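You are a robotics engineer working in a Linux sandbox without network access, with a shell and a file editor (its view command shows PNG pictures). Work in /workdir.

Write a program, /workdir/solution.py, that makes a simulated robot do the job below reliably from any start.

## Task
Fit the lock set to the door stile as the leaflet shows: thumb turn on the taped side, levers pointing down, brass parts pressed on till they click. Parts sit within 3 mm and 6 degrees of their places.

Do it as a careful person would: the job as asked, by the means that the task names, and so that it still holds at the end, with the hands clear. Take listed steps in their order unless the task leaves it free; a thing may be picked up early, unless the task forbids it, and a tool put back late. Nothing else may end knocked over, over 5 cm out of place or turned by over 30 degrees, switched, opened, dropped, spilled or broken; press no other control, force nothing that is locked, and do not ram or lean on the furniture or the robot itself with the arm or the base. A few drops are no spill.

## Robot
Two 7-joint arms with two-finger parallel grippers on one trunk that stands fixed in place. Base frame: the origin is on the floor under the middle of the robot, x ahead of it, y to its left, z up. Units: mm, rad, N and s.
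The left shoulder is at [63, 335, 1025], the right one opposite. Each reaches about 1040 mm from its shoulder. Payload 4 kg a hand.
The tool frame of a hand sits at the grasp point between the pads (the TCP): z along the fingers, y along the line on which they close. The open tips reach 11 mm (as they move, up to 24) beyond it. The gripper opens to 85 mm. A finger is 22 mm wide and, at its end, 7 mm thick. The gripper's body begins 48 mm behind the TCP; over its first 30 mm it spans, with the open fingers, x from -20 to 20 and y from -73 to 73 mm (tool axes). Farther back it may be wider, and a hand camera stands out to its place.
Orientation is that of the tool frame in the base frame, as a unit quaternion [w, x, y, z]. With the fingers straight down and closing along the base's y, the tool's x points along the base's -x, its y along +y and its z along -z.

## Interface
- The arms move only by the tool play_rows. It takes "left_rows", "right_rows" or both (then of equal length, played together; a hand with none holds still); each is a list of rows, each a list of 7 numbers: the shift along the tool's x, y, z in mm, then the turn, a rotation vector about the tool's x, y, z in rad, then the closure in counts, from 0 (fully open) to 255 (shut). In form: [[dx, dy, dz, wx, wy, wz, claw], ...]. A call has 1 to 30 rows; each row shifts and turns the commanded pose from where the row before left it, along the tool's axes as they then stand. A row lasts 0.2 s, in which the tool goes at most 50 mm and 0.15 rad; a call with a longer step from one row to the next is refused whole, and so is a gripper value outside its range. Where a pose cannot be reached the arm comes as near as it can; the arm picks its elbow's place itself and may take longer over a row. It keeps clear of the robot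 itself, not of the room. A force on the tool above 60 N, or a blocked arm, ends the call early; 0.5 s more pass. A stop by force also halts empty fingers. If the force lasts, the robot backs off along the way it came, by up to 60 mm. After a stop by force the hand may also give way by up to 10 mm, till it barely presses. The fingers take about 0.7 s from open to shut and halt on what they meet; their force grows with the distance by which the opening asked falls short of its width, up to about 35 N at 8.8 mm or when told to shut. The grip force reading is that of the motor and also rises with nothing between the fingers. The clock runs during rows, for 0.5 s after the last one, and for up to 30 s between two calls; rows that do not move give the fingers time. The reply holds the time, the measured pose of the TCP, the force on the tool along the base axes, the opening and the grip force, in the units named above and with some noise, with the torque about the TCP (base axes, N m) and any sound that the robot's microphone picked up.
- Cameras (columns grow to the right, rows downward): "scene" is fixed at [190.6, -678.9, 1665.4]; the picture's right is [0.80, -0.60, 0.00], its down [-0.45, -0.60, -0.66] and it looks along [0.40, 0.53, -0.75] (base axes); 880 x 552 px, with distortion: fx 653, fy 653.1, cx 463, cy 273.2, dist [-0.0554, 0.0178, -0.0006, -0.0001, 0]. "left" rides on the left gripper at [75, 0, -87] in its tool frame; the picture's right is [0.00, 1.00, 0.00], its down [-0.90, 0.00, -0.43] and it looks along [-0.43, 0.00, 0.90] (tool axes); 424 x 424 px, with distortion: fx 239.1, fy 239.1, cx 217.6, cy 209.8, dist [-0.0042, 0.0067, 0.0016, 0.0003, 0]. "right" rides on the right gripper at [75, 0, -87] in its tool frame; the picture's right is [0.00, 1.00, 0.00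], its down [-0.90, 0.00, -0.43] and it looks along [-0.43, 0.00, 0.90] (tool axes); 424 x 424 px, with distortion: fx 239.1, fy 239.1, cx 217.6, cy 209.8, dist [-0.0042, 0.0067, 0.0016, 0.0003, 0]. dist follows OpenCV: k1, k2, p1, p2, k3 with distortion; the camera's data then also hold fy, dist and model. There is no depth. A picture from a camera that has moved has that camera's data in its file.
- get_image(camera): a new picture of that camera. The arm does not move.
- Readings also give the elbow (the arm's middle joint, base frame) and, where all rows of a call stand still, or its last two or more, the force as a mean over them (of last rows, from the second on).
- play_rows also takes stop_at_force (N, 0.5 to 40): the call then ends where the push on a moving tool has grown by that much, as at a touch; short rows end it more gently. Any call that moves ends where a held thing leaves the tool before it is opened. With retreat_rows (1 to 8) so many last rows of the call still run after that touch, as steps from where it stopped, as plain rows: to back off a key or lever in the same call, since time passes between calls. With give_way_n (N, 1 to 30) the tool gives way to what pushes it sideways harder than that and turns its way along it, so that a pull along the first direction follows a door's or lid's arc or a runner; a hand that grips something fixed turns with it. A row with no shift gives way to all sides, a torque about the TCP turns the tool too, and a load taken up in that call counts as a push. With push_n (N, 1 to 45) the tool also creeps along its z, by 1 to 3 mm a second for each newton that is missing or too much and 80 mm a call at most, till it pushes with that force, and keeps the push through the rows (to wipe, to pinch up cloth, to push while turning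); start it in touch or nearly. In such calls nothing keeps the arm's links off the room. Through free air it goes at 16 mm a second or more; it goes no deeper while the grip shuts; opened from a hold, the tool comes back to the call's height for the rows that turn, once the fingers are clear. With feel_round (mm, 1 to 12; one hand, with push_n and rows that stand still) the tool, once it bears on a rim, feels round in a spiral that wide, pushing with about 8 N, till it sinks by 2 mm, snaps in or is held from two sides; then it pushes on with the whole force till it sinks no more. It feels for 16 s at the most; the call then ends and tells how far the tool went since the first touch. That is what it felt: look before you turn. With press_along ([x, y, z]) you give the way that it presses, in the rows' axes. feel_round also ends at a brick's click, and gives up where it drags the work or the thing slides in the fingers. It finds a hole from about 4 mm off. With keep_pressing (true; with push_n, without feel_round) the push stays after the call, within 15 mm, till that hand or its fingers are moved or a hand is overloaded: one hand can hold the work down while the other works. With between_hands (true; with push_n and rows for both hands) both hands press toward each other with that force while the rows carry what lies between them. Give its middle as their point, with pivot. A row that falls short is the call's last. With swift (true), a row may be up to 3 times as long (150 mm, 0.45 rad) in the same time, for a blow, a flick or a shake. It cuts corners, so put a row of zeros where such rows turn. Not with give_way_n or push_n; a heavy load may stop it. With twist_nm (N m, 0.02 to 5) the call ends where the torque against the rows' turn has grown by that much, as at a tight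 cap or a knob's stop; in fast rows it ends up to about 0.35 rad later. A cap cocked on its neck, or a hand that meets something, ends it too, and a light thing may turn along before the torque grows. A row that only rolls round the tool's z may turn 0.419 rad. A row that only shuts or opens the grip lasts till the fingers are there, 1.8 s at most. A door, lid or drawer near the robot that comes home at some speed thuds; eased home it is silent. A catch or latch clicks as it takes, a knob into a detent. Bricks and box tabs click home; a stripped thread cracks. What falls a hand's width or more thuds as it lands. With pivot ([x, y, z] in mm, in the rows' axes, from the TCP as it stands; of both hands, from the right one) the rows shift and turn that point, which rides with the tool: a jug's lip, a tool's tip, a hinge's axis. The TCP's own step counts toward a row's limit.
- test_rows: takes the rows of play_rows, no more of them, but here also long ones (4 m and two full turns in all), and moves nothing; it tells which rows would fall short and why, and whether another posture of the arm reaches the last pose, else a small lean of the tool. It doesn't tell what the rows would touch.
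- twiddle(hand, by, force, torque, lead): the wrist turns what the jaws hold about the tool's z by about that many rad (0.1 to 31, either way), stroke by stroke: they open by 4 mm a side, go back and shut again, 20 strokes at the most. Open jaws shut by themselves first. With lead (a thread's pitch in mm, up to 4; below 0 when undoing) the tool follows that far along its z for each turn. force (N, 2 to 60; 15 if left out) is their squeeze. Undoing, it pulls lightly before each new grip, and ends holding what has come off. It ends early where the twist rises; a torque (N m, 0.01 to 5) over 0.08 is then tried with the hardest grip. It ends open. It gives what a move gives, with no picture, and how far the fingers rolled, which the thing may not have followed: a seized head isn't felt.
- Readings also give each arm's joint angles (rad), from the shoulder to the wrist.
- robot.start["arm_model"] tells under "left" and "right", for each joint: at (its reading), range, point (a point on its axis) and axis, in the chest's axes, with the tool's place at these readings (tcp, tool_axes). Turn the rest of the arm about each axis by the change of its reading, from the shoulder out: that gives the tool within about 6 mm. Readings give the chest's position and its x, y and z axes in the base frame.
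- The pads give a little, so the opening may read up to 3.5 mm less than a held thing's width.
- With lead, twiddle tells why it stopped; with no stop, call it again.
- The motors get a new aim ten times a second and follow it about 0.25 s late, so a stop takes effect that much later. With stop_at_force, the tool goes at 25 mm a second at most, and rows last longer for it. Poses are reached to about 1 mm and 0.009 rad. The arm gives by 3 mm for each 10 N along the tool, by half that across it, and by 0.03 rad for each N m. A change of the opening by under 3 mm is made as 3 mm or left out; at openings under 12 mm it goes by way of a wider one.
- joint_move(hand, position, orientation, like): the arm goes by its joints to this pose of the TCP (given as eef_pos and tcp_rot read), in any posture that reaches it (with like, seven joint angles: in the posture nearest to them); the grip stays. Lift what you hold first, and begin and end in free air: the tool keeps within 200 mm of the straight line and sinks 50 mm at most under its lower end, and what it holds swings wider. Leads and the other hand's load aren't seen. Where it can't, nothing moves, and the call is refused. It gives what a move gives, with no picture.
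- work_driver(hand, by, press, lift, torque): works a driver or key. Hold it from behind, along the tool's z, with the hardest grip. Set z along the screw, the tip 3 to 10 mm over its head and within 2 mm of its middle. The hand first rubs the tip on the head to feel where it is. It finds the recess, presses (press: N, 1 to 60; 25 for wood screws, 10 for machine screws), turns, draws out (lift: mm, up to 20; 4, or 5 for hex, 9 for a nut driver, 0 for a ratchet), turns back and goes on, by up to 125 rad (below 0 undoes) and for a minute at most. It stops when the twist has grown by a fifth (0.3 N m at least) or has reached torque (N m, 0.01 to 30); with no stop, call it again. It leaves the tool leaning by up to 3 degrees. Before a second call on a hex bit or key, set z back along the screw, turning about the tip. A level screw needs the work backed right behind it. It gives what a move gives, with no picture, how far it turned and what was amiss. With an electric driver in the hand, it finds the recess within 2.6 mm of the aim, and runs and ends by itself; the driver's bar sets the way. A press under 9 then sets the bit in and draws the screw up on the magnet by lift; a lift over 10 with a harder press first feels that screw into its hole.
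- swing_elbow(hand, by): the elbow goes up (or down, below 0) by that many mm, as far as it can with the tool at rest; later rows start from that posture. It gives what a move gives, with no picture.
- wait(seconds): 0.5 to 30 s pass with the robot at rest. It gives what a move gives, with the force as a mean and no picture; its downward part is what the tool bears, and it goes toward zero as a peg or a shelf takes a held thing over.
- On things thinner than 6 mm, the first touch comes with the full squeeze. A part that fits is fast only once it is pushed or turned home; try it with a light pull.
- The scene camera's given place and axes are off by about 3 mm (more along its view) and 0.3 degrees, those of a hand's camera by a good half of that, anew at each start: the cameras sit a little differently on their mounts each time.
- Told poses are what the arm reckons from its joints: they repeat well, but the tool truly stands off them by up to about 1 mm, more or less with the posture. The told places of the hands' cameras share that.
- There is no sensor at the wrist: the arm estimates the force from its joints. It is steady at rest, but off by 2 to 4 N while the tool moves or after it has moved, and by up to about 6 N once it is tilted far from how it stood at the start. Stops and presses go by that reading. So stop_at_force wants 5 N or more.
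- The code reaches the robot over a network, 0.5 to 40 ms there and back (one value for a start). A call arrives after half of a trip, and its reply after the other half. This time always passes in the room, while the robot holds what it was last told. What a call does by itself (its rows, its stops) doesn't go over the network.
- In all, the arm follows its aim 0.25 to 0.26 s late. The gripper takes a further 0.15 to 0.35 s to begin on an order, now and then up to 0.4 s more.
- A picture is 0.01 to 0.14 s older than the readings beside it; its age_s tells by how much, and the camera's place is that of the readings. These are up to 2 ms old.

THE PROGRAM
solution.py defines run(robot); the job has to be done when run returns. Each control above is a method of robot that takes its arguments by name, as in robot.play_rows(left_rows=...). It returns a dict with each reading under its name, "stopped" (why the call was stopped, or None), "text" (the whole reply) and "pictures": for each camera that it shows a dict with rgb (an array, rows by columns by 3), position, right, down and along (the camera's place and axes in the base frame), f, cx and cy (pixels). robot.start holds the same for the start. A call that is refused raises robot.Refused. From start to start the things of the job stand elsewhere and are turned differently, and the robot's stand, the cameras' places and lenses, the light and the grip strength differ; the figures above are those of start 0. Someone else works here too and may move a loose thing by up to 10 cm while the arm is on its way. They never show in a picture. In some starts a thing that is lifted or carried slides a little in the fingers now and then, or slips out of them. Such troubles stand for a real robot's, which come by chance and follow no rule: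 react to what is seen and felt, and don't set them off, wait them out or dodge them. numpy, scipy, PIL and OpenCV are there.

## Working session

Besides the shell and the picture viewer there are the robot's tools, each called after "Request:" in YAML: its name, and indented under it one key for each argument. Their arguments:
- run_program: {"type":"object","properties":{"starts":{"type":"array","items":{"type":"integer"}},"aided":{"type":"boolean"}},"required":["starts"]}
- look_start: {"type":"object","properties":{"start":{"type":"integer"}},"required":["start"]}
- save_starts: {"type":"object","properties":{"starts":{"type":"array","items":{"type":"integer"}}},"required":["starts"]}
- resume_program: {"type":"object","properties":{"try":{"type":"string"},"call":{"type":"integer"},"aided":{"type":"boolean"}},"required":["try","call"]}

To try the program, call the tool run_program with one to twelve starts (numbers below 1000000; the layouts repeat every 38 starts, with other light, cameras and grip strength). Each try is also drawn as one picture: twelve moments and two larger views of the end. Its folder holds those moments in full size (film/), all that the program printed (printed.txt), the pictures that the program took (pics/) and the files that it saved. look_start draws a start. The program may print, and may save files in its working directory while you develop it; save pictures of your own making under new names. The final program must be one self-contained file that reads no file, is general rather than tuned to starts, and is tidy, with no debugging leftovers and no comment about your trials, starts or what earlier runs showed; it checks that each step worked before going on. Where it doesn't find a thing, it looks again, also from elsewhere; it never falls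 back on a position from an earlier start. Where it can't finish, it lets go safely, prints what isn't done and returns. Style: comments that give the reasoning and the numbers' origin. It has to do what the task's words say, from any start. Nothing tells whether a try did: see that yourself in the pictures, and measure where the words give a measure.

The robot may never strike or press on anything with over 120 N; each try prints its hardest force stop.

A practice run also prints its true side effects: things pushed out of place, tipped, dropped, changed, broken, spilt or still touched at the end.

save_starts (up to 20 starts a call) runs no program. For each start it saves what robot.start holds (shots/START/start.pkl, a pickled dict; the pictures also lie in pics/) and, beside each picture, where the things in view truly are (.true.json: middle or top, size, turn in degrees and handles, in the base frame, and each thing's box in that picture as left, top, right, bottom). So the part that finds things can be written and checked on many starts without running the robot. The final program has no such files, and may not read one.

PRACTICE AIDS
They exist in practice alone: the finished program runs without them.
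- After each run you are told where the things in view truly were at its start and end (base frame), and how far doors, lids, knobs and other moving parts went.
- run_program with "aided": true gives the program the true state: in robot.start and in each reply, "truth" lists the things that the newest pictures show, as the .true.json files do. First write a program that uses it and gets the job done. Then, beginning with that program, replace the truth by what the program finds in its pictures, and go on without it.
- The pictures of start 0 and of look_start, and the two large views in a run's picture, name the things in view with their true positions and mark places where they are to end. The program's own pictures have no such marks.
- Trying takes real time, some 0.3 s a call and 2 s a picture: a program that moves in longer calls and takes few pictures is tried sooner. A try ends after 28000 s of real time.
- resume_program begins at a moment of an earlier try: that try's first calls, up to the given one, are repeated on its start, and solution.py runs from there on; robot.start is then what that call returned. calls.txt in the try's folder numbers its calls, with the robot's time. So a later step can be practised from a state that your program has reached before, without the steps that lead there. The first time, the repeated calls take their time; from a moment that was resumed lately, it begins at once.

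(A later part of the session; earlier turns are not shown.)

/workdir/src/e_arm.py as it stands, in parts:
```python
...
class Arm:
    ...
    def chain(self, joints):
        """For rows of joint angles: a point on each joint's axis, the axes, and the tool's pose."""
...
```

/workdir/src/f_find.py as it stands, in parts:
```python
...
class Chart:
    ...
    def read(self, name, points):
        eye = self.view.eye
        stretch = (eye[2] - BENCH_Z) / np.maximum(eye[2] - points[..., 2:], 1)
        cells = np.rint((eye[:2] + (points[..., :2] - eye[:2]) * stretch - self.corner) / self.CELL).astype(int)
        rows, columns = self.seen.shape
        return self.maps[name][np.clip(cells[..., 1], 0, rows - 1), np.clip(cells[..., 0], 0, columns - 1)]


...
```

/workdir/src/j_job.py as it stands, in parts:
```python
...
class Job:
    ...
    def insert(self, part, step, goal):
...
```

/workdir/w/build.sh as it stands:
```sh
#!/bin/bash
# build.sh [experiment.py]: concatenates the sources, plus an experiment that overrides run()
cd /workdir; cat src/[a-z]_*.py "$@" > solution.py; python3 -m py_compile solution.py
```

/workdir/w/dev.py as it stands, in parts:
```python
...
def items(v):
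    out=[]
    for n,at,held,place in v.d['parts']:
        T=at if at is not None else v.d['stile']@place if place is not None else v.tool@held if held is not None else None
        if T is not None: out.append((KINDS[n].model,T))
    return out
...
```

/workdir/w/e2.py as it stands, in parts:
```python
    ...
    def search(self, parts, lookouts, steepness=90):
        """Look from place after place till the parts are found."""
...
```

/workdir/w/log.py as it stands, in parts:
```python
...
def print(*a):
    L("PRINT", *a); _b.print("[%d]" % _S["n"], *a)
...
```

```bash
cd /workdir; f(){ cut -c1-$4 runs/028_start$1/log.txt | grep -v -E "travel|sight" | awk -v a=$2 -v b=$3 '$1>=a && $1<=b' | cut -c1-5,12-; }; f 518 25 140 200; echo; f 512 25 130 170 | grep -E "creep|rub|push|PRINT|held_pose|stands"
```

```text
  25  pick -> left w10 #11
  25  insert left w10 #11
  35   held_pose pic9 w10.1 off [ 1.  -0.  -1.3] [ 0.1 -0.1  0.3] [0.71, 0.71] err [-1.5 -0.3  0.4] tilt 0/0
  40   held_pose pic11 w10.1 off [ 0.8 -0.   0.2] [ 0.4 -0.1  0.7] [0.64, 0.64] err [-1.   0.4 -0.8] tilt 0/1
  50   tare -> [-0.7  0.1 -4.8] [-0.5  0.2 90.6] [0.3 0.2 0.2] F[0. 0. 0.] w10.1 []
  51   creep -> True [ 1.2  2.2 75.2] [ 0.5 -0.   0.3] F[1.1 1.2 0.1] w10.1 []
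  52   creep -> True [ 1.2  1.8 75.1] [ 0.6 -0.   0.2] F[0.1 1.9 0.3] w10.1 []
  53    # ["left joints allow a turn about the tool's z of: [4.189, -2.967]", 'the left tool went since the first touch: [1.6, 1.8, -65.8]']
  53   rub -> 8 {'feel_round': 3} [ 0.9  3.  11.3] [-0.7  4.7 -0.6] F[ 2.4  1.7 -0.1] w10.1 []
  54   creep -> True [0.7 2.6 4.1] [-0.5  4.7 -0.5] F[-1.2  1.8  0.2] w10.1 []
  55   creep -> True [0.7 2.7 4. ] [-0.6  4.7 -0.6] F[-1.9  2.   0.3] w10.1 []
  56    # left play_rows None stopped in row 4 (left hand): it sank and bears again, or is held from two sides; the commanded pose is now the measured one
  56    # ["left joints allow a turn about the tool's z of: [4.189, -2.967]", 'the left tool went since the first touch: [-1.0, 0.1, 0.1]', 'stopped in row 4 (left hand): it sank and bears again
  56   rub -> 8 {'feel_round': 3} [-0.5  3.1  4.2] [-0.8  5.1 -0.9] F[3.5 0.2 2.3] w10.1 []
  57   creep -> True [-0.5  3.   4.2] [-0.7  5.1 -0.7] F[3.4 0.1 0.7] w10.1 []
  58    # ["left joints allow a turn about the tool's z of: [4.189, -2.967]", 'the left tool went since the first touch: [1.5, -0.7, 0.3]']
  58   rub -> 8 {'feel_round': 3} [0.2 2.7 5.5] [-0.5  7.2 -1.5] F[-2.6 -2.5  2.4] w10.4 []
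  59   creep -> True [0.2 2.6 5.5] [-0.4  7.2 -1.4] F[-1.5 -2.2  3.5] w10.1 []
  59  PRINT lock: it doesn't go in
  59  recover 
  61  insert left w10 #11
  72   held_pose pic14 w10.1 off [-0.1 -0.  -0.9] [0.5 6.3 0.5] [0.66, 0.72] err [-1.9  0.4  2.2] tilt 6/6
  77   held_pose pic16 w10.1 off [-1.  -0.   1.1] [0.5 6.2 0.7] [0.63, 0.63] err [-0.6  1.2 -0.4] tilt 0/0
  87   tare -> [-1.3 -1.6 -6. ] [-0.2  0.5 90.5] [-0.1 -0.1 -0.2] F[0. 0. 0.] w10.1 []
  88   creep -> True [-0.1  0.5 77.8] [-0.  -0.1 -0.3] F[-0.5  0.2  2.3] w10.1 []
  89   creep -> True [-0.   0.6 77.8] [-0.1 -0.1 -0.2] F[-0.5  0.7  3.8] w10.1 []
  90    # ["left joints allow a turn about the tool's z of: [4.014, -2.967]", 'the left tool went since the first touch: [3.5, 1.8, -74.6]']
  90   rub -> 8 {'feel_round': 3} [1.5 2.4 4.9] [ 0.4  3.1 -0.1] F[1.4 1.2 1.5] w10.1 []
  91   creep -> True [1.8 2.5 4.8] [ 0.4  3.  -0.2] F[2.3 0.6 1.6] w10.1 []
  92    # ["left joints allow a turn about the tool's z of: [4.014, -2.967]", 'the left tool went since the first touch: [1.6, -0.5, 0.3]']
  92   rub -> 8 {'feel_round': 3} [2.5 2.7 5.7] [ 0.   4.5 -1.6] F[-1.8 -1.4  5.3] w10.4 []
  93   creep -> True [2.5 2.6 5.8] [ 0.1  4.6 -1.4] F[-0.9 -0.8  3. ] w10.1 []
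  94    # ["left joints allow a turn about the tool's z of: [4.014, -2.967]", 'the left tool went since the first touch: [-1.1, -1.0, 0.2]']
  94   rub -> 8 {'feel_round': 3} [1.  1.6 6.4] [ 1.3  5.1 -0.5] F[5.  5.5 2.6] w10.1 []
  95   creep -> True [0.9 1.6 6.4] [ 1.2  5.1 -0.5] F[0.6 2.3 4.8] w10.1 []
  95  PRINT lock: it doesn't go in
  95  recover 
  97  set_down 
  97  PRINT lock: there is no room to put it down
  97  recover 
  98  set_down 
  98  PRINT lock: there is no room to put it down
  98  recover 
  99  set_down 
  99  PRINT lock: there is no room to put it down
  99  recover 
 100  set_down 
 100  PRINT lock: there is no room to put it down
 100  recover 
 101  set_down 
 101  PRINT lock: there is no room to put it down
 101  recover 
 102  set_down 
 102  PRINT lock: there is no room to put it down
 102  recover 
 103  set_down 
 103  PRINT lock: there is no room to put it down
 103  recover 
 104  set_down 
 104  PRINT lock: there is no room to put it down
 104  recover 
 105  set_down 
 105 PRINT Stopped: there is no room to put it down
 106  REFUSED it found no way there; nothing moved left [1.25, 0.51, 0.82, 0.9, -0.04, 1.34, -0.61] [-1.36, -0.06, -1.47, 1.47, 0.24, 1.65, 2.55] [-0.6, 1.54, -1.37, 0.72, -0.1, 1.66, 2.44]
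 110 PRINT Not done: lock, long spindle, short spindle, faceplate, indicator, thumb turn, right rose, left rose, right lever, left lever
 110 END [('mortise lock', [430.0, 418.0, 1108.0]), ('long spindle', [649.0, -436.0, 764.0]), ('short spindle', [590.0, -447.0, 763.0]), ('lock faceplate', [708.0, -424.0, 761.0]), ('lever rose'

  40   held_pose pic8 w9.9 off [ 1.4 -0.1  0.6] [0.3 0.  0.5] [0.71, 0.71] err [-0.1  0.1  0.8] tilt 1/1
  45   held_pose pic10 w9.9 off [ 1.1 -0.   1.9] [ 0.7 -0.   1. ] [0.61, 0.61] err [-0.3  0.6 -1. ] tilt 0/1
  56   creep -> True [-0.4 -0.3 78.5] [ 0.3  0.3 -0. ] F[-0.4 -1.2  1.4] w9.9 []
  57   creep -> True [ 0.2 -0.3 78.5] [ 0.2  0.2 -0.1] F[ 0.1 -1.7  0.6] w9.9 []
  58   rub -> 8 {'feel_round': 3} [ 4.1  2.1 72.9] [ 0.6  3.1 -0.3] F[ 0.5 -1.2  2.9] w9.9 []
  59   creep -> True [ 4.1  1.9 51.7] [ 0.6  2.9 -0.4] F[-0.7 -1.3 -0.2] w9.9 []
  60   creep -> True [ 4.1  1.9 51.5] [ 0.6  2.9 -0.4] F[-1.2 -1.1  0.1] w9.9 []
  60  PRINT lock: it doesn't go in
  73   held_pose pic13 w9.9 off [ 1.6 -0.1  0.8] [0.5 0.5 0.9] [0.7, 0.7] err [-0.9  0.9  0.4] tilt 1/0
  78   held_pose pic15 w9.9 off [ 1.1 -0.1  1.5] [0.6 0.5 1.3] [0.6, 0.6] err [-0.7  1.2  0. ] tilt 1/0
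  89   creep -> True [-0.2 -0.3 78.2] [-0.2  0.5 -0.3] F[ 1.3 -0.9  2. ] w9.9 []
  90   creep -> True [-0.   0.  78.1] [-0.2  0.5 -0.3] F[ 1.6 -0.9  2.2] w9.9 []
  91   rub -> 8 {'feel_round': 3} [1.8 2.6 6.2] [ 0.5  0.3 -0.7] F[ 0.4 -2.   3.4] w9.9 []
  92   creep -> True [1.8 2.6 6.2] [ 0.5  0.2 -0.7] F[ 1.2 -1.8  2.3] w9.9 []
  93   rub -> 8 {'feel_round': 3} [ 1.6  1.6 -1.2] [ 0.6 -1.3 -1. ] F[-0.1 -0.2  4.2] w9.9 []
  94   creep -> False [ 1.9  1.7 -1.4] [ 0.6 -1.5 -1. ] F[-0.5  0.   5.7] w9.9 []
  95   push -> 10 [ 1.7  1.8 -1.4] [ 0.6 -1.5 -1. ] F[ 0.6 -1.1  2.8] w9.9 []
 100   stands_out pic16 0.2 [0.8, 0.8] ([570.0, -100.0, 887.0], -90.0, 0)
 114   creep -> False right at [ 506.4 -383.   781.7] F[-1.4  0.3 -0.3] w18.7
```

```bash
cd /workdir; for d in runs/020_start5* runs/028_start5*; do echo "== $d $(grep END $d/log.txt | grep -o "'mortise lock', [^)]*") $(grep -m1 ' insert ' $d/log.txt | cut -c13-)"; awk '/======== lock/{on=1} /spindle cpu/{on=0} on' $d/log.txt | grep -E "sight stile|held_pose|creep ->.*\] \[|rub ->|push ->" | awk '/held_pose/{a=p2 "\n" p1 "\n" $0; n++; if(n==2) print a} {p2=p1; p1=$0} /creep|rub|push/{if(n>=2 && k++<2) print}' | cut -c14-110 | sed -e 's/sight stile pic[0-9]*/S/; s/held_pose pic[0-9]* w[0-9.]* off/H/; s/F\[.*//; s/  */ /g' | tr '\n' '|'; echo; done
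```

```text
== runs/020_start500  insert left w10 #11
S [668.5 -97.8 920.6] [ 0. -0. -0.] 0.81|S [669.9 -98.4 920.9] [ 0. -0.1 0.2] 0.76|H [-1.1 0.2 -0.9] [ 0.1 3.7 -0. ] [0.66, 0.66] err [ 0.9 -0.6 1.6] til|creep -> True [-0.9 -1.7 60. ] [-0.2 0.2 0.1] |creep -> True [-1. -1.8 49.5] [-0.2 0.1 0.2] |
== runs/020_start501  insert left w10 #11
S [619.5 1.4 918.3] [-0. -0. 0.1] 0.77|S [619. 1.9 920. ] [ 0. -0.1 0.1] 0.63|H [0.6 0.2 1.4] [-0.2 0.1 -0.5] [0.56, 0.56] err [1.1 0. 0. ] tilt 1/0|creep -> True [ 0.5 -0.9 0.7] [-0.3 0. 0.2] |
== runs/020_start502  insert left w10 #10
S [670.1 49.3 920.1] [-0. -0. 0.1] 0.64|S [669.6 51.1 920.7] [ 0. -0.1 0.2] 0.76|H [-0.4 0.1 1.4] [-0.6 -0.5 1.1] [0.62, 0.61] err [ 0.7 -0.8 -1. ] til|creep -> True [-0.8 -0.6 77.8] [-0.1 -0. 0.1] |creep -> True [-0.7 -0.6 77.9] [-0.2 0.1 0.1] |
== runs/020_start503  insert left w10 #11

== runs/020_start504  insert left w10 #11
S [570.5 1.6 917.4] [ 0. -0.1 0. ] 0.77|S [569.6 1.3 920.5] [ 0. -0.1 0.1] 0.78|H [-0.3 0.1 2.1] [ 0.5 -0. 0.4] [0.64, 0.64] err [ 1. 0.1 -2.2] tilt|creep -> True [ 0.4 -1.2 0.7] [-0. -0.1 -0.2] |
== runs/020_start505  insert left w10 #11
S [573.3 50.8 920.9] [-0. 0. 0.2] 0.72|S [571.4 49.8 920.6] [ 0. -0.1 -0. ] 0.7|H [-0.2 0.2 -1. ] [0.7 0.1 0.5] [0.55, 0.55] err [-2.2 1.7 -0.7] tilt 0/|creep -> True [ 0.1 1.1 76.1] [ 0.4 0.2 -0.3] |creep -> True [-0.4 0.7 52. ] [ 0.3 -0.1 -0.4] |
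== runs/020_start506  insert left w10 #11
S [621. 0.5 920.9] [-0. -0. 0.1] 0.8|S [619.6 0.3 920.6] [ 0. 0. -0.1] 0.79|H [ 1.5 -0. 0.1] [ 0.4 -0.2 0.5] [0.59, 0.6] err [-2.4 1. -0.6] tilt|creep -> True [ 0.8 -0.7 78. ] [-0.5 0.2 0.2] |creep -> True [ 0.1 -0.1 76.9] [-0.5 0.1 0.2] |
== runs/020_start507  insert left w10 #11
S [672.6 -98.5 918.5] [0. 0. 0.2] 0.78|S [669. -99.2 918.6] [-0. 0.1 0.1] 0.77|H [0.5 0.2 2.6] [ 0.2 0.1 -0.2] [0.69, 0.69] err [-1.6 -1. -2.5] tilt 0/|creep -> True [ 0.6 -1.3 6.6] [-0.1 -0.1 0.1] |creep -> True [ 0.7 -1.2 5.4] [-0.1 0. 0.1] |
== runs/020_start508  insert left w10 #11
S [568.8 -48.4 919.4] [ 0. -0. 0.1] 0.79|S [569.2 -48.8 920. ] [ 0. 0. -0.1] 0.64|H [0.1 0.1 0.2] [ 0.4 -0.3 0.4] [0.56, 0.56] err [1. 1.2 0.5] tilt 1/1|creep -> False [ 0.4 -0.9 0.5] [ 0.4 -0. 0. ] |
== runs/020_start509  insert left w10 #11
S [568.5 97.5 920.6] [ 0. -0. -0.2] 0.79|S [569.4 100.7 920. ] [ 0.1 -0. -0.1] 0.73|H [0.6 0.2 0.5] [0.7 0.2 0.6] [0.61, 0.61] err [ 0.6 -0. 0.4] tilt 0/1|creep -> True [ 0.4 0. 77.2] [-0.1 -0.2 -0.1] |creep -> True [ 0.6 0.8 77.2] [-0.2 -0.2 -0.2] |
== runs/020_start510  insert left w10 #11
S [570.6 49.1 920.2] [ 0. -0. 0.2] 0.8|S [569.7 51.5 919.9] [ 0.1 0. -0.1] 0.74|H [1.3 0.2 0.8] [ 0.8 -0.2 0.9] [0.62, 0.62] err [-1.5 0.9 -0.9] tilt 0/|creep -> True [-0.4 0.1 77.6] [-0.4 -0.2 -0.4] |creep -> True [-0. 0.1 77.7] [-0.3 -0.1 -0.4] |
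== runs/020_start511  insert left w10 #11
S [522.9 -99. 920.3] [ 0. -0. 0.1] 0.82|S [ 519.2 -100. 921.1] [ 0. -0.1 0.2] 0.7|H [ 0.3 0.1 -0.9] [ 0.5 -0.1 0.6] [0.61, 0.61] err [-3.1 0.6 -1.4] til|creep -> True [ 0.7 0.2 25.5] [-0.2 0.1 -0.1] |creep -> True [ 0.7 0.2 21. ] [-0.1 0.1 -0.2] |
== runs/028_start512 'mortise lock', [570.0, -100.0, 887.0] insert left w10 #11
S [ 569.4 -101.4 919.8] [0. 0. 0.] 0.81|S [570.2 -99.9 920.1] [ 0.1 -0.1 -0.1] 0.77|H [ 1.1 -0. 1.9] [ 0.7 -0. 1. ] [0.61, 0.61] err [-0.3 0.6 -1. ] tilt|creep -> True [-0.4 -0.3 78.5] [ 0.3 0.3 -0. ] |creep -> True [ 0.2 -0.3 78.5] [ 0.2 0.2 -0.1] |
== runs/028_start513 'mortise lock', [520.0, 50.0, 887.0] insert left w10 #11
S [521.6 48.3 921.1] [-0. -0. 0.5] 0.78|S [519.1 51. 920.8] [0. 0. 0.1] 0.77|H [ 0.6 0.2 -0.6] [-0.1 -0.2 -0.5] [0.58, 0.58] err [-1.3 -0.3 -0.8] tilt|creep -> True [ 0.4 1. -0.9] [-0.1 0. -0.1] |push -> 10 [ 0.5 1.2 -0.9] [ 0.2 0. -0. ] |
== runs/028_start514 'mortise lock', [570.0, -50.0, 887.0] insert left w10 #11
S [569.5 -48.3 920.3] [ 0.1 -0. 0.1] 0.79|S [569.4 -48.1 921.2] [ 0.1 -0.1 0.1] 0.75|H [ 0.8 0.2 -0.5] [0.7 0.2 0.6] [0.6, 0.6] err [0.3 1.8 1.1] tilt 1/1|creep -> True [0.3 0. 6.7] [ 0.1 0.1 -0.1] |creep -> True [0.2 0.1 6.7] [ 0.1 0.1 -0.1] |
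== runs/028_start515 'mortise lock', [570.0, -50.0, 887.0] insert left w10 #11
S [568. -49.7 920.5] [ 0. 0. -0.1] 0.81|S [568.4 -48.5 920.4] [0. 0.1 0. ] 0.81|H [ 1.5 0.1 -0.7] [0.7 0.3 0.8] [0.68, 0.68] err [0. 1.2 0.7] tilt 1/1|creep -> True [ 0.8 1. 75.5] [0.1 0. 0. ] |creep -> True [ 0.1 0.9 10.1] [ 0.1 0.2 -0.1] |
== runs/028_start516 'mortise lock', [670.0, -50.0, 887.0] insert left w10 #11
S [670.4 -51.7 920.6] [-0. -0. 0.] 0.78|S [669.1 -49.2 919.3] [ 0. -0. 0.] 0.78|H [ 0.9 0.1 -0.7] [0.6 0.2 0.8] [0.69, 0.69] err [-1.4 1. -0.5] tilt 0|creep -> True [ 0. 0.3 77.7] [-0.2 0. -0.3] |creep -> True [-0.2 0.4 77.7] [-0.2 0. -0.3] |
== runs/028_start517 'mortise lock', [570.0, -99.0, 887.0] insert left w10 #11
S [ 572.2 -100.8 920.4] [0. 0. 0.2] 0.79|S [570. -99.3 920.4] [0.1 0. 0. ] 0.8|H [ 1.1 -0. 0.3] [0.6 0.2 0.8] [0.68, 0.68] err [-2.3 0.9 -1.9] tilt 1|creep -> True [ 0.2 0.6 77.9] [-0. 0.1 0. ] |creep -> True [ 0.7 0.3 77.9] [-0. -0. 0.] |
== runs/028_start518 'mortise lock', [430.0, 418.0, 1108.0] insert left w10 #11
S [619.6 -51.6 920.2] [ 0. -0. -0.1] 0.71|S [618.5 -48.8 920.5] [0.1 0. 0.1] 0.81|H [ 0.8 -0. 0.2] [ 0.4 -0.1 0.7] [0.64, 0.64] err [-1. 0.4 -0.8] til|creep -> True [ 1.2 2.2 75.2] [ 0.5 -0. 0.3] |creep -> True [ 1.2 1.8 75.1] [ 0.6 -0. 0.2] |
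== runs/028_start519 'mortise lock', [520.0, -50.0, 887.0] insert left w10 #11
S [520.3 -48.3 919.8] [ 0. -0. 0.] 0.69|S [520.2 -49.2 921. ] [ 0. -0.1 0.1] 0.77|H [0.5 0.2 0.6] [0.8 0.1 0.9] [0.69, 0.69] err [-0.3 1.4 -0.2] tilt 1/1|creep -> True [ 0.6 -0.8 6.3] [ 0.3 -0.2 -0.1] |creep -> True [ 0.6 -0.8 6.3] [ 0.3 -0.2 -0.1] |
== runs/028_start520 'mortise lock', [620.0, -50.0, 887.0] insert left w10 #11
S [620.9 -50.8 921.3] [-0. 0. 0.1] 0.79|S [620.2 -49.3 920.6] [ 0. -0. -0.] 0.63|H [ 0.7 0.4 -1.5] [ 0.5 0.1 -0.4] [0.54, 0.54] err [-1.3 -0.9 0.5] tilt|creep -> True [ 0.6 -0.4 76.1] [-0.4 -0. 0.3] |creep -> True [-0.5 -0.8 0.3] [-0.2 0.1 0.5] |
== runs/028_start521 'mortise lock', [570.0, 1.0, 887.0] insert left w10 #11
S [571.3 -0.5 920.5] [-0. -0. -0.] 0.79|S [569.1 0.8 920.7] [ 0. -0.1 0.1] 0.66|H [1.3 0.2 0.9] [ 0.7 -0.1 0.8] [0.56, 0.56] err [-1.9 0.8 -1.3] tilt 0|creep -> True [-0. -0.1 77.8] [-0.3 -0.1 -0. ] |creep -> True [ 0.4 -0.3 77.8] [-0.4 -0.1 -0.1] |
== runs/028_start522 'mortise lock', [620.0, -100.0, 887.0] insert left w10 #11
S [617.9 -98.7 920. ] [-0. 0. -0.1] 0.75|S [620.2 -99.4 920.4] [-0. 0. 0.1] 0.8|H [ 0.1 0. -0.5] [0.5 0.2 0.8] [0.65, 0.65] err [1.2 0.5 1.8] tilt 1/1|creep -> True [-0.3 -0.6 7. ] [-0.1 0.2 0.1] |creep -> True [-0.3 -0.6 7. ] [-0.1 0.2 0.1] |
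== runs/028_start523 'mortise lock', [570.0, 51.0, 887.0] insert left w10 #11
S [570. 49.1 920. ] [ 0. -0. 0.1] 0.77|S [568.6 51.1 920.4] [ 0. -0.1 0.2] 0.76|H [0.9 0. 1.4] [ 0.8 -0.2 1. ] [0.6, 0.6] err [-0.9 1.5 -0.4] tilt 1/1|creep -> True [ 0.3 -0.4 77.6] [ 0. -0. 0.1] |creep -> True [-0.2 -0.5 77.7] [0. 0.1 0.1] |
```

```bash
cd /workdir; cat > w/st1.py <<'EOF'
import re, glob, sys, numpy as np, collections
num = lambda s: [float(v) for v in re.findall(r"-?\d+\.?\d*", s)]
rows = collections.defaultdict(list); sv = []
for d in sorted(sum((glob.glob(f"runs/{r}_start*") for r in sys.argv[1:]), [])):
    L = open(d + "/log.txt").read().split("\n")
    s = [l for l in L if "survey ->" in l]
    if not s: continue
    S = np.array(num(s[0].split("->")[1])[:3]); T = np.array([round((S[0] - 20) / 50) * 50 + 20, round(S[1] / 50) * 50, 920]); sv.append(S - T)
    step = None; st = []; cur = None
    for l in L:
        if "========" in l: step = l.split("======== ")[1].split(" cpu")[0].replace("left ", "").replace("right ", "")
        if " insert " in l: cur = dict(step=step, st=[], rubs=0, off=None, S=S - T, T=T, hold=[])
        if cur is None: continue
        if "sight stile" in l and len(cur["st"]) < 4: cur["st"].append(np.array(num(l.split("[")[1])[:3]) - T)
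        if "held_pose" in l and len(cur["hold"]) < 2: cur["hold"].append(num(l.split(" off ")[1])[:6])
        if "rub ->" in l and "] [" in l: cur["rubs"] += 1
        if "creep ->" in l and "] [" in l and " at " not in l and "frozen" not in cur: cur["off"] = num(l.split("[")[1])[:3]
        if "centre_spindle" in l: cur["frozen"] = 1
        if (" secure" in l or "PRINT" in l):
            if len(cur["st"]) == 4 and cur["off"]: rows[cur["step"]].append(cur)
            cur = None
print("survey", np.mean(sv, 0).round(2), np.std(sv, 0).round(2))
for k, v in rows.items():
    ax = 1 if k in ("lock", "faceplate") else 0
    own = np.array([c["st"][2][ax] for c in v]); oth = np.array([c["st"][3][ax] for c in v])
    h = np.array([c["hold"][1] for c in v])
    print("%-14s n%d rubs %d own %.2f±%.2f other %.2f±%.2f offy %.2f±%.2f corr %.2f" % (k, len(v), sum(c["rubs"] > 0 for c in v), own.mean(), own.std(), oth.mean(), oth.std(), np.mean([c["off"][1] for c in v]), np.std([c["off"][1] for c in v]), np.corrcoef(own, [c["off"][1] for c in v])[0, 1]), "roll %.2f±%.2f yaw %.2f±%.2f" % (h[:, 3].mean(), h[:, 3].std(), h[:, 5].mean(), h[:, 5].std()))
EOF
python3 w/st1.py 020 028
```

```text
survey [ 0.38  0.09 -0.02] [0.87 1.34 0.94]
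lock           n25 rubs 12 own -0.04±1.39 other 0.90±0.54 offy 0.52±1.52 corr -0.90 roll 0.46±0.34 yaw 0.54±0.49
long spindle   n21 rubs 0 own -0.15±0.73 other 0.44±0.99 offy -0.13±0.29 corr 0.13 roll -0.06±0.08 yaw -0.01±0.06
short spindle  n20 rubs 0 own -0.19±0.58 other 0.25±1.03 offy -0.31±0.44 corr 0.62 roll 0.03±0.05 yaw 0.01±0.03
faceplate      n19 rubs 0 own 0.20±0.83 other -0.22±0.60 offy 0.00±0.37 corr 0.26 roll -0.06±0.19 yaw -0.04±0.07
indicator      n14 rubs 0 own -0.36±0.82 other 0.43±0.37 offy 0.29±0.60 corr -0.87 roll 0.13±0.21 yaw -0.04±0.05
thumb turn     n14 rubs 0 own -0.26±0.65 other -0.29±0.68 offy -0.16±0.52 corr 0.66 roll -0.22±0.11 yaw -0.02±0.04
rose           n26 rubs 1 own -0.15±0.79 other 0.12±0.87 offy 0.02±0.43 corr -0.29 roll 0.05±0.20 yaw 0.02±0.06
lever          n24 rubs 0 own -0.37±0.76 other 0.33±0.83 offy -0.01±0.66 corr -0.32 roll 0.01±0.03 yaw 0.03±0.36
```

```bash
cd /workdir; grep -n PRINT runs/028_start519/log.txt | cut -c1-110; n=$(grep -n PRINT runs/028_start519/log.txt | head -1 | cut -d: -f1); sed -n "$n,$((n+60))p" runs/028_start519/log.txt | grep -v travel | cut -c1-5,12-170 | grep -v -E "sight (lock|face|rose|lever|ind|thumb|rest)" | head -50
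```

```text
99:  76   155  PRINT long spindle: it slipped out of the fingers
130:  94   193  PRINT long spindle: the fingers shut to 0 mm, not to 8
152: 117   221  PRINT long spindle: the fingers shut to 0 mm, not to 8
216: 146   298  PRINT long spindle: the fingers shut to 0 mm, not to 8
315: 180   389  PRINT long spindle: the fingers shut to 0 mm, not to 8
381: 217   490  PRINT long spindle: the fingers shut to 0 mm, not to 8
459: 243   559  PRINT long spindle: the fingers shut to 0 mm, not to 8
507: 271   620  PRINT long spindle: the fingers shut to 0 mm, not to 8
532: 288   655  PRINT long spindle: the fingers shut to 0 mm, not to 8
556: 313   699  PRINT long spindle: the fingers shut to 0 mm, not to 8
558: 315   702 PRINT Stopped: the long spindle couldn't be fitted
560: 317   716 PRINT Not done: long spindle, short spindle, faceplate, indicator, thumb turn, right rose, left
  76  PRINT long spindle: it slipped out of the fingers
  76  recover 
  78  find [ 432.1 -300.   877.5]
  82   sight long spindle 0 [ 442.9 -356.4] 0.83
  82   sight long spindle 0 [ 742.7 -140.9] 0.26
  82   sight long spindle 1 [ 754.6 -133.8] 0.41
  82   sight long spindle 1 [ 440.9 -358.3] 0.67
  82   sight long spindle 1 [ 770.2 -128.9] 0.43
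  82  find -> (array([ 442.9, -356.4]), 0, [([441.0, -358.0, 749.0], -20.0, 8)])
  82  pick 
  82   pick -> 1.7 right #0 z[-0.5  0.2 -0.9]
  85    sight long spindle 0 [ 445.3 -359.2] 0.70
  85    sight short spindle 0 [ 425.5 -451.2] 0.78
  85    sight long spindle 0 [ 445.3 -359.2] 0.70
  85    sight long spindle 0 [ 566.  -476.1] 0.23
  85    sight long spindle 0 [ 443.  -358.4] 0.67
  85    sight long spindle 0 [ 553.9 -434.9] 0.22
  85    sight long spindle 1 [ 438.3 -356.6] 0.63
  85    sight long spindle 1 [ 344. -243.] 0.27
  85    sight long spindle 1 [ 364.6 -250.9] 0.22
  85    sight long spindle 1 [ 441.7 -358. ] 0.63
  85   refresh -> ('pic15', (array([ 445.3, -359.2,  740. ]), 161), [([441.0, -358.0, 749.0], -20.0, 8)])
  89    sight long spindle 0 [ 444.3 -358.6] 0.66
  89    sight short spindle 0 [ 425.7 -451.2] 0.80
  89   refresh -> ('pic16', (array([ 444.3, -358.6,  739.9]), 160), [([441.0, -358.0, 749.0], -20.0, 8)])
  91   creep -> False right at [ 497.5 -378.   781.9] F[ 1.6 -0.5  0.5] w20.0
  94  PRINT long spindle: the fingers shut to 0 mm, not to 8
  94  recover 
  96  pick 
  96   pick -> 1.9 right #4 z[-0.3  0.1 -0.9]
 100    sight long spindle 0 [ 441.4 -358. ] 0.76
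 100    sight short spindle 0 [ 425.8 -451.4] 0.61
 100    sight long spindle 0 [ 441.4 -358. ] 0.76
 100    sight long spindle 0 [ 548.5 -419.4] 0.18
 100    sight long spindle 0 [ 565.7 -474.4] 0.10
 100    sight long spindle 0 [ 424.2 -444.9] 0.23
 100    sight long spindle 1 [ 440.9 -357.7] 0.67
 100    sight long spindle 1 [ 374.  -256.1] 0.23
 100    sight long spindle 1 [ 432.1 -354.7] 0.54
 100    sight long spindle 1 [ 364.9 -253.8] 0.23
 100   refresh -> ('pic17', (array([ 441.4, -358. ,  740. ]), 160), [([441.0, -358.0, 749.0], -20.0, 8)])
 104    sight long spindle 0 [ 442.7 -358.1] 0.66
 104    sight short spindle 0 [ 425.7 -451.6] 0.81
 104   refresh -> ('pic18', (array([ 442.7, -358.1,  739.9]), 160), [([441.0, -358.0, 749.0], -20.0, 8)])
 106   creep -> False right at [ 489.  -374.1  786.7] F[ 2.1 -0.6  1.5] w19.6
 117  PRINT long spindle: the fingers shut to 0 mm, not to 8
 117  recover 
 119  pick 
 119   pick -> 2.0 right #1 z[-0.5  0.2 -0.9]
 123    sight long spindle 0 [ 455.9 -362. ] 0.55
```

```bash
cd /workdir; n=$(grep -n "pop" runs/028_start522/log.txt | head -1 | cut -d: -f1); sed -n "$((n-8)),\$p" runs/028_start522/log.txt | grep -v -E "travel|sight|recover" | cut -c1-5,12-150 | head -50; for s in 512 517 521; do grep -E "REFUSED|no clear" runs/028_start$s/log.txt | cut -c1-5,12-220; done
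```

```text
 654   refresh -> ('pic88', (array([ 587. , -185.2,  739.6]), 11), [([581.0, -161.0, 818.0], 3.0, 90), ([586.0, -187.0, 749.0], -168.0, 90)])
 658   refresh -> ('pic89', (array([ 587.3, -185.4,  739.8]), 12), [([581.0, -161.0, 818.0], 3.0, 90), ([586.0, -187.0, 749.0], -168.0, 90)])
 660   creep -> False right at [ 564.  -215.9  772.1] F[ 0.5  0.7 -1.4] w30.7
 665   grasp -> width 18.5 F[-0.5 -0.5 -0.5] off [-0.1  0.   0.1] [-0.  -0.3  0. ]
 667   # right play_rows pop None
 667  pick -> right w19 #120
 667  hand_over 
 672   held_pose pic90 w19.1 off [-2.1  2.1  1.7] [ 0.  -0.2  0. ] [0.15, 0.15] err [-8.   1.   8.8] tilt 30/37
 675   creep -> False left at [ 446.8   61.  1034.5] F[ 0.7  2.1 -0.4] w31.4
 686  PRINT left lever: the fingers shut to 0 mm, not to 19
 689  hand_over 
 695   held_pose pic91 w18.8 off [-2.1 -2.2  2.1] [0.1 0.1 0. ] [0.13, 0.16] err [-14.6   2.5   9.5] tilt 37/37
 698   creep -> False left at [ 445.5   57.6 1031.7] F[-1.1  0.8 -0.3] w30.4
 709  PRINT left lever: the fingers shut to 0 mm, not to 19
 712  hand_over 
 718   held_pose pic92 w18.8 off [-1.4 -2.2  1.8] [ 0.2 -0.1  0.3] [0.13, 0.17] err [-15.2   2.5   9.8] tilt 38/38
 721   creep -> False left at [ 444.5   58.1 1031.8] F[ 0.   1.4 -0.2] w30.7
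 724  PRINT left lever: the fingers shut to 0 mm, not to 19
 727  hand_over 
 733   held_pose pic93 w18.8 off [-1.9 -0.8  0.8] [ 0.  -0.6  0.2] [0.12, 0.17] err [-14.3   0.9  10.6] tilt 38/37
 736   creep -> False left at [ 446.1   58.4 1032.9] F[ 0.4  0.2 -1.1] w31.4
 746  PRINT left lever: the fingers shut to 0 mm, not to 19
 749  hand_over 
 755   held_pose pic94 w18.5 off [-2.1 -2.3  2.1] [-0.1 -0.3 -0.1] [0.14, 0.14] err [-14.3   2.5   9.3] tilt 38/37
 758   creep -> False left at [ 445.4   57.9 1031.2] F[ 1.1  1.3 -0.3] w31.4
 761  PRINT left lever: the fingers shut to 0 mm, not to 19
 764  hand_over 
 770   held_pose pic95 w18.5 off [-1.4 -2.   2.3] [ 0.  -0.3  0.1] [0.14, 0.15] err [-16.    2.5   9.2] tilt 38/37
 773   creep -> False left at [ 445.2   58.6 1031.4] F[-0.3  1.2 -0.8] w31.4
 776  PRINT left lever: the fingers shut to 0 mm, not to 19
 779  hand_over 
 785   held_pose pic96 w18.5 off [-1.5  0.2 -0.2] [-0.1 -1.2  0.4] [0.14, 0.14] err [-15.3   0.2  11.4] tilt 39/37
 788   creep -> False left at [ 446.5   59.4 1034.1] F[ 0.6  1.5 -0.4] w30.4
 799  PRINT left lever: the fingers shut to 0 mm, not to 19
 802  hand_over 
 808   held_pose pic97 w18.5 off [-1.5 -1.3  1.1] [ 0.1 -0.6  0.6] [0.13, 0.16] err [-16.    1.1  11.1] tilt 39/37
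 811   creep -> False left at [ 445.7   58.8 1033. ] F[ 0.2  1.  -0.7] w31.4
 816  PRINT left lever: the fingers shut to 0 mm, not to 19
 819  hand_over 
 825   held_pose pic98 w18.5 off [ 2.6 -1.9 -3.7] [ 0.3 -0.4  0.3] [0.17, 0.17] err [-20.1   2.   16. ] tilt 39/38
 828   creep -> False left at [ 441.2   55.6 1037.2] F[-0.2 -0.9  0.7] w30.7
 832  PRINT left lever: the fingers shut to 0 mm, not to 19
 835  hand_over 
 841   held_pose pic99 w18.5 off [-2.  -2.6  2. ] [-0.1 -0.3  0. ] [0.12, 0.17] err [-15.6   2.4  10.2] tilt 39/37
 844   creep -> False left at [ 445.3   58.2 1031.3] F[-0.7  0.6  0.5] w30.4
 850  PRINT left lever: the fingers shut to 0 mm, not to 19
 853  set_down 
 853   pick -> 5.8 right #79 z[ 0.  0. -1.]
 860   creep -> False right at [412.8  52.9 772.9] F[4.  3.9 1.3] w18.5
 862 PRINT Stopped: the left lever couldn't be fitted
 216    REFUSED it found no way there; nothing moved left [-1.16, -0.31, -1.82, 1.69, 0.59, 1.06, 1.34] [-0.96, -0.87, -2.17, 1.91, 0.95, 0.47, 0.12] [-0.6, 0.72, -0.54, 1.64, -0.21, 0.96, 1.86]
 216    REFUSED it found no way there; nothing moved left [-1.16, -0.31, -1.82, 1.69, 0.59, 1.06, 1.34] [-1.06, -0.59, -1.99, 1.8, 0.77, 0.77, 0.73] [-0.6, 0.72, -0.54, 1.64, -0.21, 0.96, 1.86]
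 217    REFUSED it found no way there; nothing moved left [-1.16, -0.31, -1.82, 1.69, 0.59, 1.06, 1.34] [-0.96, -0.87, -2.17, 1.91, 0.95, 0.47, 0.12] [-0.6, 0.72, -0.54, 1.64, -0.21, 0.96, 1.86]
 217    REFUSED it found no way there; nothing moved left [-1.16, -0.31, -1.82, 1.69, 0.59, 1.06, 1.34] [-1.06, -0.59, -1.99, 1.8, 0.77, 0.77, 0.73] [-0.6, 0.72, -0.54, 1.64, -0.21, 0.96, 1.86]
 218    REFUSED it found no way there; nothing moved left [-1.1, -0.47, -1.87, 1.74, 0.65, 0.9, 1.06] [-1.06, -0.59, -1.99, 1.8, 0.77, 0.77, 0.73] [-0.6, 0.72, -0.54, 1.64, -0.21, 0.96, 1.86]
 218    REFUSED it found no way there; nothing moved left [-1.1, -0.47, -1.87, 1.74, 0.65, 0.9, 1.06] [-0.96, -0.71, -2.19, 1.86, 0.94, 0.6, 0.27] [-0.6, 0.72, -0.54, 1.64, -0.21, 0.96, 1.86]
 218    REFUSED it found no way there; nothing moved left [-1.1, -0.47, -1.87, 1.74, 0.65, 0.9, 1.06] [-1.03, -0.59, -2.03, 1.8, 0.79, 0.75, 0.66] [-0.6, 0.72, -0.54, 1.64, -0.21, 0.96, 1.86]
 219    REFUSED it found no way there; nothing moved left [-1.04, -0.56, -1.91, 1.77, 0.68, 0.8, 0.89] [-1.03, -0.59, -2.03, 1.8, 0.79, 0.75, 0.66] [-0.6, 0.72, -0.54, 1.64, -0.21, 0.96, 1.86]
 219    REFUSED it found no way there; nothing moved left [-1.04, -0.56, -1.91, 1.77, 0.68, 0.8, 0.89] [-0.96, -0.72, -2.17, 1.91, 0.95, 0.47, 0.12] [-0.6, 0.72, -0.54, 1.64, -0.21, 0.96, 1.86]
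 219    REFUSED it found no way there; nothing moved left [-1.04, -0.56, -1.91, 1.77, 0.68, 0.8, 0.89] [-1.0, -0.64, -2.04, 1.84, 0.82, 0.64, 0.51] [-0.6, 0.72, -0.54, 1.64, -0.21, 0.96, 1.86]
 219    REFUSED it found no way there; nothing moved left [-1.04, -0.56, -1.91, 1.77, 0.68, 0.8, 0.89] [-1.02, -0.6, -1.97, 1.8, 0.75, 0.72, 0.7] [-0.6, 0.72, -0.54, 1.64, -0.21, 0.96, 1.86]
 219  PRINT long spindle: the left arm finds no clear way to [ 311. -155.  958.]
 441    REFUSED it found no way there; nothing moved right [0.1, 0.56, 0.03, 1.6, -0.27, 0.91, -1.84] [-0.56, 1.24, -0.36, 1.25, -0.88, 1.43, 2.39] [-1.37, 0.24, -1.48, 1.47, 0.25, 1.64, 2.54]
  81    REFUSED it found no way there; nothing moved left [-1.16, -0.31, -1.82, 1.68, 0.59, 1.06, 1.35] [-0.97, -0.87, -2.17, 1.89, 0.94, 0.48, 0.13] [-0.93, 1.26, -1.53, 1.62, 0.83, 1.2, 0.98]
  81    REFUSED it found no way there; nothing moved left [-1.16, -0.31, -1.82, 1.68, 0.59, 1.06, 1.35] [-1.06, -0.59, -1.99, 1.79, 0.76, 0.77, 0.74] [-0.93, 1.26, -1.53, 1.62, 0.83, 1.2, 0.98]
  82    REFUSED it found no way there; nothing moved left [-1.16, -0.32, -1.82, 1.68, 0.58, 1.06, 1.35] [-0.97, -0.87, -2.17, 1.89, 0.94, 0.48, 0.13] [-0.93, 1.26, -1.53, 1.62, 0.83, 1.2, 0.98]
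  82    REFUSED it found no way there; nothing moved left [-1.16, -0.32, -1.82, 1.68, 0.58, 1.06, 1.35] [-1.06, -0.6, -2.0, 1.79, 0.76, 0.77, 0.74] [-0.93, 1.26, -1.53, 1.62, 0.83, 1.2, 0.98]
  83    REFUSED it found no way there; nothing moved left [-1.12, -0.45, -1.93, 1.74, 0.7, 0.92, 1.02] [-1.06, -0.6, -2.0, 1.79, 0.76, 0.77, 0.74] [-0.93, 1.26, -1.53, 1.62, 0.83, 1.2, 0.98]
  83    REFUSED it found no way there; nothing moved left [-1.12, -0.45, -1.93, 1.74, 0.7, 0.92, 1.02] [-0.97, -0.72, -2.19, 1.85, 0.93, 0.6, 0.28] [-0.93, 1.26, -1.53, 1.62, 0.83, 1.2, 0.98]
  83    REFUSED it found no way there; nothing moved left [-1.12, -0.45, -1.93, 1.74, 0.7, 0.92, 1.02] [-1.04, -0.58, -2.06, 1.79, 0.81, 0.76, 0.65] [-0.93, 1.26, -1.53, 1.62, 0.83, 1.2, 0.98]
  84    REFUSED it found no way there; nothing moved left [-1.06, -0.54, -1.96, 1.76, 0.72, 0.83, 0.86] [-1.04, -0.58, -2.06, 1.79, 0.81, 0.76, 0.65] [-0.93, 1.26, -1.53, 1.62, 0.83, 1.2, 0.98]
  84    REFUSED it found no way there; nothing moved left [-1.06, -0.54, -1.96, 1.76, 0.72, 0.83, 0.86] [-0.97, -0.61, -2.22, 1.79, 0.92, 0.71, 0.4] [-0.93, 1.26, -1.53, 1.62, 0.83, 1.2, 0.98]
  84    REFUSED it found no way there; nothing moved left [-1.06, -0.54, -1.96, 1.76, 0.72, 0.83, 0.86] [-1.02, -0.57, -2.09, 1.78, 0.82, 0.77, 0.63] [-0.93, 1.26, -1.53, 1.62, 0.83, 1.2, 0.98]
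  84    REFUSED it found no way there; nothing moved left [-1.06, -0.54, -1.96, 1.76, 0.72, 0.83, 0.86] [-1.04, -0.56, -2.02, 1.77, 0.77, 0.8, 0.74] [-0.93, 1.26, -1.53, 1.62, 0.83, 1.2, 0.98]
  84  PRINT long spindle: the left arm finds no clear way to [ 311. -159.  957.]
 434    REFUSED it found no way there; nothing moved right [-1.36, 0.24, -1.47, 1.47, 0.24, 1.65, 2.55] [-0.98, -0.78, -2.08, 1.98, 0.68, 0.53, 1.22] [-0.68, 1.27, -0.74, 1.67, -0.75, 0.94, 2.45]
 435    REFUSED it found no way there; nothing moved right [-1.17, -0.29, -1.76, 1.72, 0.44, 1.09, 1.91] [-0.98, -0.78, -2.08, 1.98, 0.68, 0.53, 1.22] [-0.68, 1.27, -0.74, 1.67, -0.75, 0.94, 2.45]
 436    REFUSED it found no way there; nothing moved right [-1.06, -0.56, -1.89, 1.85, 0.53, 0.8, 1.59] [-0.98, -0.78, -2.08, 1.98, 0.68, 0.53, 1.22] [-0.68, 1.27, -0.74, 1.67, -0.75, 0.94, 2.45]
 437    REFUSED it found no way there; nothing moved right [-1.06, -0.55, -1.89, 1.85, 0.53, 0.8, 1.59] [-0.98, -0.78, -2.08, 1.98, 0.68, 0.53, 1.22] [-0.68, 1.27, -0.74, 1.67, -0.75, 0.94, 2.45]
 437    REFUSED it found no way there; nothing moved right [-1.06, -0.55, -1.89, 1.85, 0.53, 0.8, 1.59] [-1.02, -0.67, -1.99, 1.91, 0.6, 0.67, 1.4] [-0.68, 1.27, -0.74, 1.67, -0.75, 0.94, 2.45]
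 437    REFUSED it found no way there; nothing moved right [-1.06, -0.55, -1.89, 1.85, 0.53, 0.8, 1.59] [-1.04, -0.61, -1.94, 1.88, 0.57, 0.73, 1.5] [-0.68, 1.27, -0.74, 1.67, -0.75, 0.94, 2.45]
 438    REFUSED it found no way there; nothing moved right [-1.06, -0.55, -1.89, 1.85, 0.53, 0.8, 1.59] [-0.98, -0.78, -2.08, 1.98, 0.68, 0.53, 1.22] [-0.68, 1.27, -0.74, 1.67, -0.75, 0.94, 2.45]
 438    REFUSED it found no way there; nothing moved right [-1.06, -0.55, -1.89, 1.85, 0.53, 0.8, 1.59] [-1.02, -0.67, -1.99, 1.91, 0.6, 0.67, 1.4] [-0.68, 1.27, -0.74, 1.67, -0.75, 0.94, 2.45]
 438    REFUSED it found no way there; nothing moved right [-1.06, -0.55, -1.89, 1.85, 0.53, 0.8, 1.59] [-1.04, -0.61, -1.94, 1.88, 0.57, 0.73, 1.5] [-0.68, 1.27, -0.74, 1.67, -0.75, 0.94, 2.45]
 439    REFUSED it found no way there; nothing moved right [-1.06, -0.55, -1.89, 1.85, 0.53, 0.8, 1.59] [-0.98, -0.78, -2.08, 1.98, 0.68, 0.53, 1.22] [-0.68, 1.27, -0.74, 1.67, -0.75, 0.94, 2.45]
 439    REFUSED it found no way there; nothing moved right [-1.06, -0.55, -1.89, 1.85, 0.53, 0.8, 1.59] [-1.02, -0.67, -1.99, 1.91, 0.6, 0.67, 1.4] [-0.68, 1.27, -0.74, 1.67, -0.75, 0.94, 2.45]
 439    REFUSED it found no way there; nothing moved right [-1.06, -0.55, -1.89, 1.85, 0.53, 0.8, 1.59] [-1.04, -0.61, -1.94, 1.88, 0.57, 0.73, 1.5] [-0.68, 1.27, -0.74, 1.67, -0.75, 0.94, 2.45]
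 439  PRINT left rose: the right arm finds no clear way to [343.  64. 965.]
```

```bash
cd /workdir; bash w/build.sh; cat > w/rf.py <<'EOF'
import sys, glob, re, ast, pickle, numpy as np
sys.path.insert(0, '.')
exec(open('solution.py').read())
np.set_printoptions(precision=2, suppress=True, linewidth=200)
class R: start = pickle.load(open(sorted(glob.glob('shots/*/start.pkl'))[0], 'rb'))
rig = Rig(R)
seen = set()
for f in sorted(glob.glob('runs/0[12]*/log.txt')):
    for l in open(f):
        if 'REFUSED' in l and l.count('[') == 3:
            name = 'left' if ' left [' in l else 'right'
            a, b, c = (np.array(ast.literal_eval(s)) for s in re.findall(r"\[[^\]]*\]", l))
            arm = rig.arm(1 if name == 'left' else -1)
            key = (f, tuple(np.round(b * 3)))
            if key in seen: continue
            seen.add(key)
            pa, _, ta = arm.chain(a); pb, _, tb = arm.chain(b)
            print(f[5:17], name[0], 'step %.2f' % np.abs(a - b).max(), 'from elbow', pa[0, 3].round(), 'wrist', pa[0, 5].round(), 'to', pb[0, 3].round(), pb[0, 5].round(), tb[0, :3, 3].round())
EOF
python3 w/rf.py | cut -c1-200 | tr -s ' ' | head -50
```

```text
028_start512 l step 1.22 from elbow [ -6. 212. 1424.] wrist [ 243. 30. 1362.] to [-139. 73. 1292.] [ 41. -91. 1093.] [ 311. -152. 955.]
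028_start512 l step 0.61 from elbow [ -6. 212. 1424.] wrist [ 243. 30. 1362.] to [ -69. 129. 1371.] [ 139. -67. 1239.] [ 417. -34. 1107.]
028_start512 l step 0.79 from elbow [ -41. 162. 1397.] wrist [ 193. -28. 1306.] to [-112. 111. 1340.] [ 41. -92. 1155.] [ 312. -154. 1018.]
028_start512 l step 0.77 from elbow [ -68. 140. 1378.] wrist [ 151. -57. 1267.] to [-114. 108. 1338.] [ 49. -80. 1145.] [ 307. -159. 993.]
028_start512 l step 0.38 from elbow [ -68. 140. 1378.] wrist [ 151. -57. 1267.] to [ -90. 123. 1359.] [ 100. -76. 1206.] [ 378. -95. 1072.]
028_start512 r step 4.23 from elbow [ 283. -313. 1381.] wrist [ 544. -290. 1206.] to [ 394. -546. 1163.] [ 608. -549. 934.] [ 611. -247. 866.]
028_start513 r step 2.16 from elbow [ 346. -427. 1318.] wrist [ 424. -440. 1014.] to [-116. -98. 1329.] [ 89. 46. 1139.] [353. 43. 978.]
028_start517 l step 1.22 from elbow [ -6. 212. 1424.] wrist [ 243. 29. 1365.] to [-136. 71. 1292.] [ 43. -97. 1096.] [ 315. -157. 960.]
028_start517 l step 0.61 from elbow [ -6. 212. 1424.] wrist [ 243. 29. 1365.] to [ -69. 129. 1371.] [ 138. -69. 1241.] [ 416. -38. 1108.]
028_start517 l step 0.74 from elbow [ -35. 167. 1401.] wrist [ 189. -31. 1303.] to [-112. 107. 1338.] [ 44. -95. 1153.] [ 315. -155. 1017.]
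028_start517 l step 0.46 from elbow [ -60. 144. 1383.] wrist [ 150. -60. 1268.] to [ -91. 137. 1367.] [ 41. -96. 1201.] [ 312. -158. 1065.]
028_start518 l step 3.16 from elbow [ 133. 134. 1390.] wrist [ 377. -45. 1476.] to [ 43. 302. 1444.] [ 352. 259. 1477.] [ 370. 348. 1182.]
028_start520 l step 2.86 from elbow [ 381. 338. 1297.] wrist [ 550. 93. 1195.] to [ 240. 403. 1398.] [ 501. 275. 1277.] [ 500. 55. 1059.]
028_start521 r step 1.33 from elbow [ 69. -424. 1435.] wrist [ 381. -390. 1460.] to [-119. -89. 1320.] [ 78. 63. 1128.] [342. 63. 966.]
```

```bash
cd /workdir; python3 - <<'EOF'
import glob,re,collections
D=collections.defaultdict(list)
for f in sorted(glob.glob('runs/020_*/log.txt')+glob.glob('runs/028_*/log.txt')):
    step=None
    for l in open(f):
        if '========' in l: step=l.split('======== ')[1].split(' cpu')[0].replace('left ','').replace('right ','')
        m=re.search(r'stands_out pic\d+ (\S+) \[([\d.]+), ([\d.]+)\]',l)
        if m: D[step].append((max(float(m[2]),float(m[3])),m[1],f[14:17]))
for k,v in D.items(): v.sort(); print(k,len(v),v[:6],v[len(v)//2][0])
EOF
sed -n '/^def fit/,/^def /p;/^def scan/,/^def /p' src/c_vision.py | head -90
```

```text
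lock 23 [(0.61, '0.1', '521'), (0.62, '-0.3', '523'), (0.65, '1.0', '505'), (0.67, '-0.0', '513'), (0.68, '-0.3', '504'), (0.68, '0.2', '511')] 0.75
long spindle 44 [(0.45, '-0.1', '522'), (0.59, '-0.0', '502'), (0.59, '1.3', '522'), (0.62, '1.0', '514'), (0.62, '6.7', '520'), (0.63, '0.8', '520')] 0.71
short spindle 40 [(0.2, 'lost', '523'), (0.37, '6.6', '513'), (0.38, '18.5', '515'), (0.38, '6.5', '521'), (0.4, '-0.0', '515'), (0.4, '6.0', '514')] 0.74
faceplate 73 [(0.34, 'lost', '502'), (0.55, '2.9', '504'), (0.56, '1.2', '504'), (0.57, '3.0', '510'), (0.57, 'lost', '508'), (0.6, '0.6', '504')] 0.7
indicator 17 [(0.59, '-0.1', '501'), (0.59, '-0.2', '510'), (0.6, '-0.1', '522'), (0.61, '0.4', '515'), (0.62, '0.3', '512'), (0.63, '0.2', '521')] 0.65
thumb turn 16 [(0.65, '0.2', '521'), (0.67, '0.3', '522'), (0.67, '0.4', '509'), (0.68, '0.4', '509'), (0.69, '0.5', '512'), (0.69, '0.5', '517')] 0.71
rose 45 [(0.49, '1.4', '512'), (0.52, '0.2', '522'), (0.54, '-0.0', '517'), (0.54, '1.6', '513'), (0.55, '-0.3', '509'), (0.55, '-1.1', '521')] 0.6
lever 67 [(0.05, 'lost', '514'), (0.58, '4.5', '501'), (0.63, '0.5', '522'), (0.64, '0.4', '516'), (0.66, '-0.4', '513'), (0.66, '-0.7', '521')] 0.8
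def scan(model, T, views, changes, screens=()):
    """Of the poses T @ change, the one whose outline lies best on the edges in the views."""
    changes, total = np.array(changes), np.zeros(len(changes))
    for view in views:
        points, tangents = outline(view, model, T, screens, spacing=4.0)
        if not len(points):
            continue
        moved = T @ changes @ inv(T)
        for first in range(0, len(moved), 500):
            R, t = moved[first:first + 500, :3, :3], moved[first:first + 500, None, :3, 3]
            at = points @ R.transpose(0, 2, 1) + t
            pixels = view.project(at)
            along = unit(view.project(at + 0.1 * tangents @ R.transpose(0, 2, 1)) - pixels + 1e-9)
            across = along[..., ::-1] * (1, -1)
            a, b = view.colours(pixels + across), view.colours(pixels - across)
            contrast = np.linalg.norm(a - b, axis=-1) / ((a + b).mean(-1) + 60)
            total[first:first + 500] += clearness(contrast).sum(1)
    return T @ changes[total.argmax()]


def spread(x=0.0, y=0.0, z=0.0, step=1.0, turns=(np.eye(4),)):
def fit(model, T, views, slack, reach=6.0, screens=()):
    """Refine the pose T of a model on the views.

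    `slack` holds how far the pose may be off, along and about its own axes (mm, degrees), and
    `reach` how far (px) from the drawn edges the real ones are sought.  Returns the pose and the
    share of the model's visible outline that lies on an edge.
    """
    start, stiffness = T, 1 / np.maximum(np.multiply(slack, [1, 1, 1, DEG, DEG, DEG]), 1e-6) ** 2
    widths = [w for w in (12.0, 8.0, 5.0, 3.0, 2.0, 1.3) if w < reach] + [0.8, 0.6]
    for width in widths:
        traces = [Trace(view, model, T, np.ceil(2 * width + 1), screens) for view in views]
        traces = [trace for trace in traces if trace.count]
        if sum(trace.count for trace in traces) < 12:
            return start, 0.0
        for _ in range(4):
            off = inv(start) @ T
            H, g = np.diag(stiffness), -stiffness * np.r_[off[:3, 3], rotvec(off)]
            for trace in traces:
                miss, weight, slopes = trace.match(T, width)
                slopes = slopes @ T[:3, :3]
                J = np.hstack([slopes, np.cross(trace.local, slopes)])
                # Neighbouring points share their errors, so each counts as if 1.5 widths unsure.
                weight = weight / (1.5 * width) ** 2
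                H, g = H + J.T @ (weight[:, None] * J), g + J.T @ (weight * miss)
            step = np.linalg.solve(H, g)
            T = T @ shift(*step[:3]) @ turn(step[3:])
    return T, float(np.concatenate([trace.match(T, 0.8)[1] for trace in traces]).mean())
```

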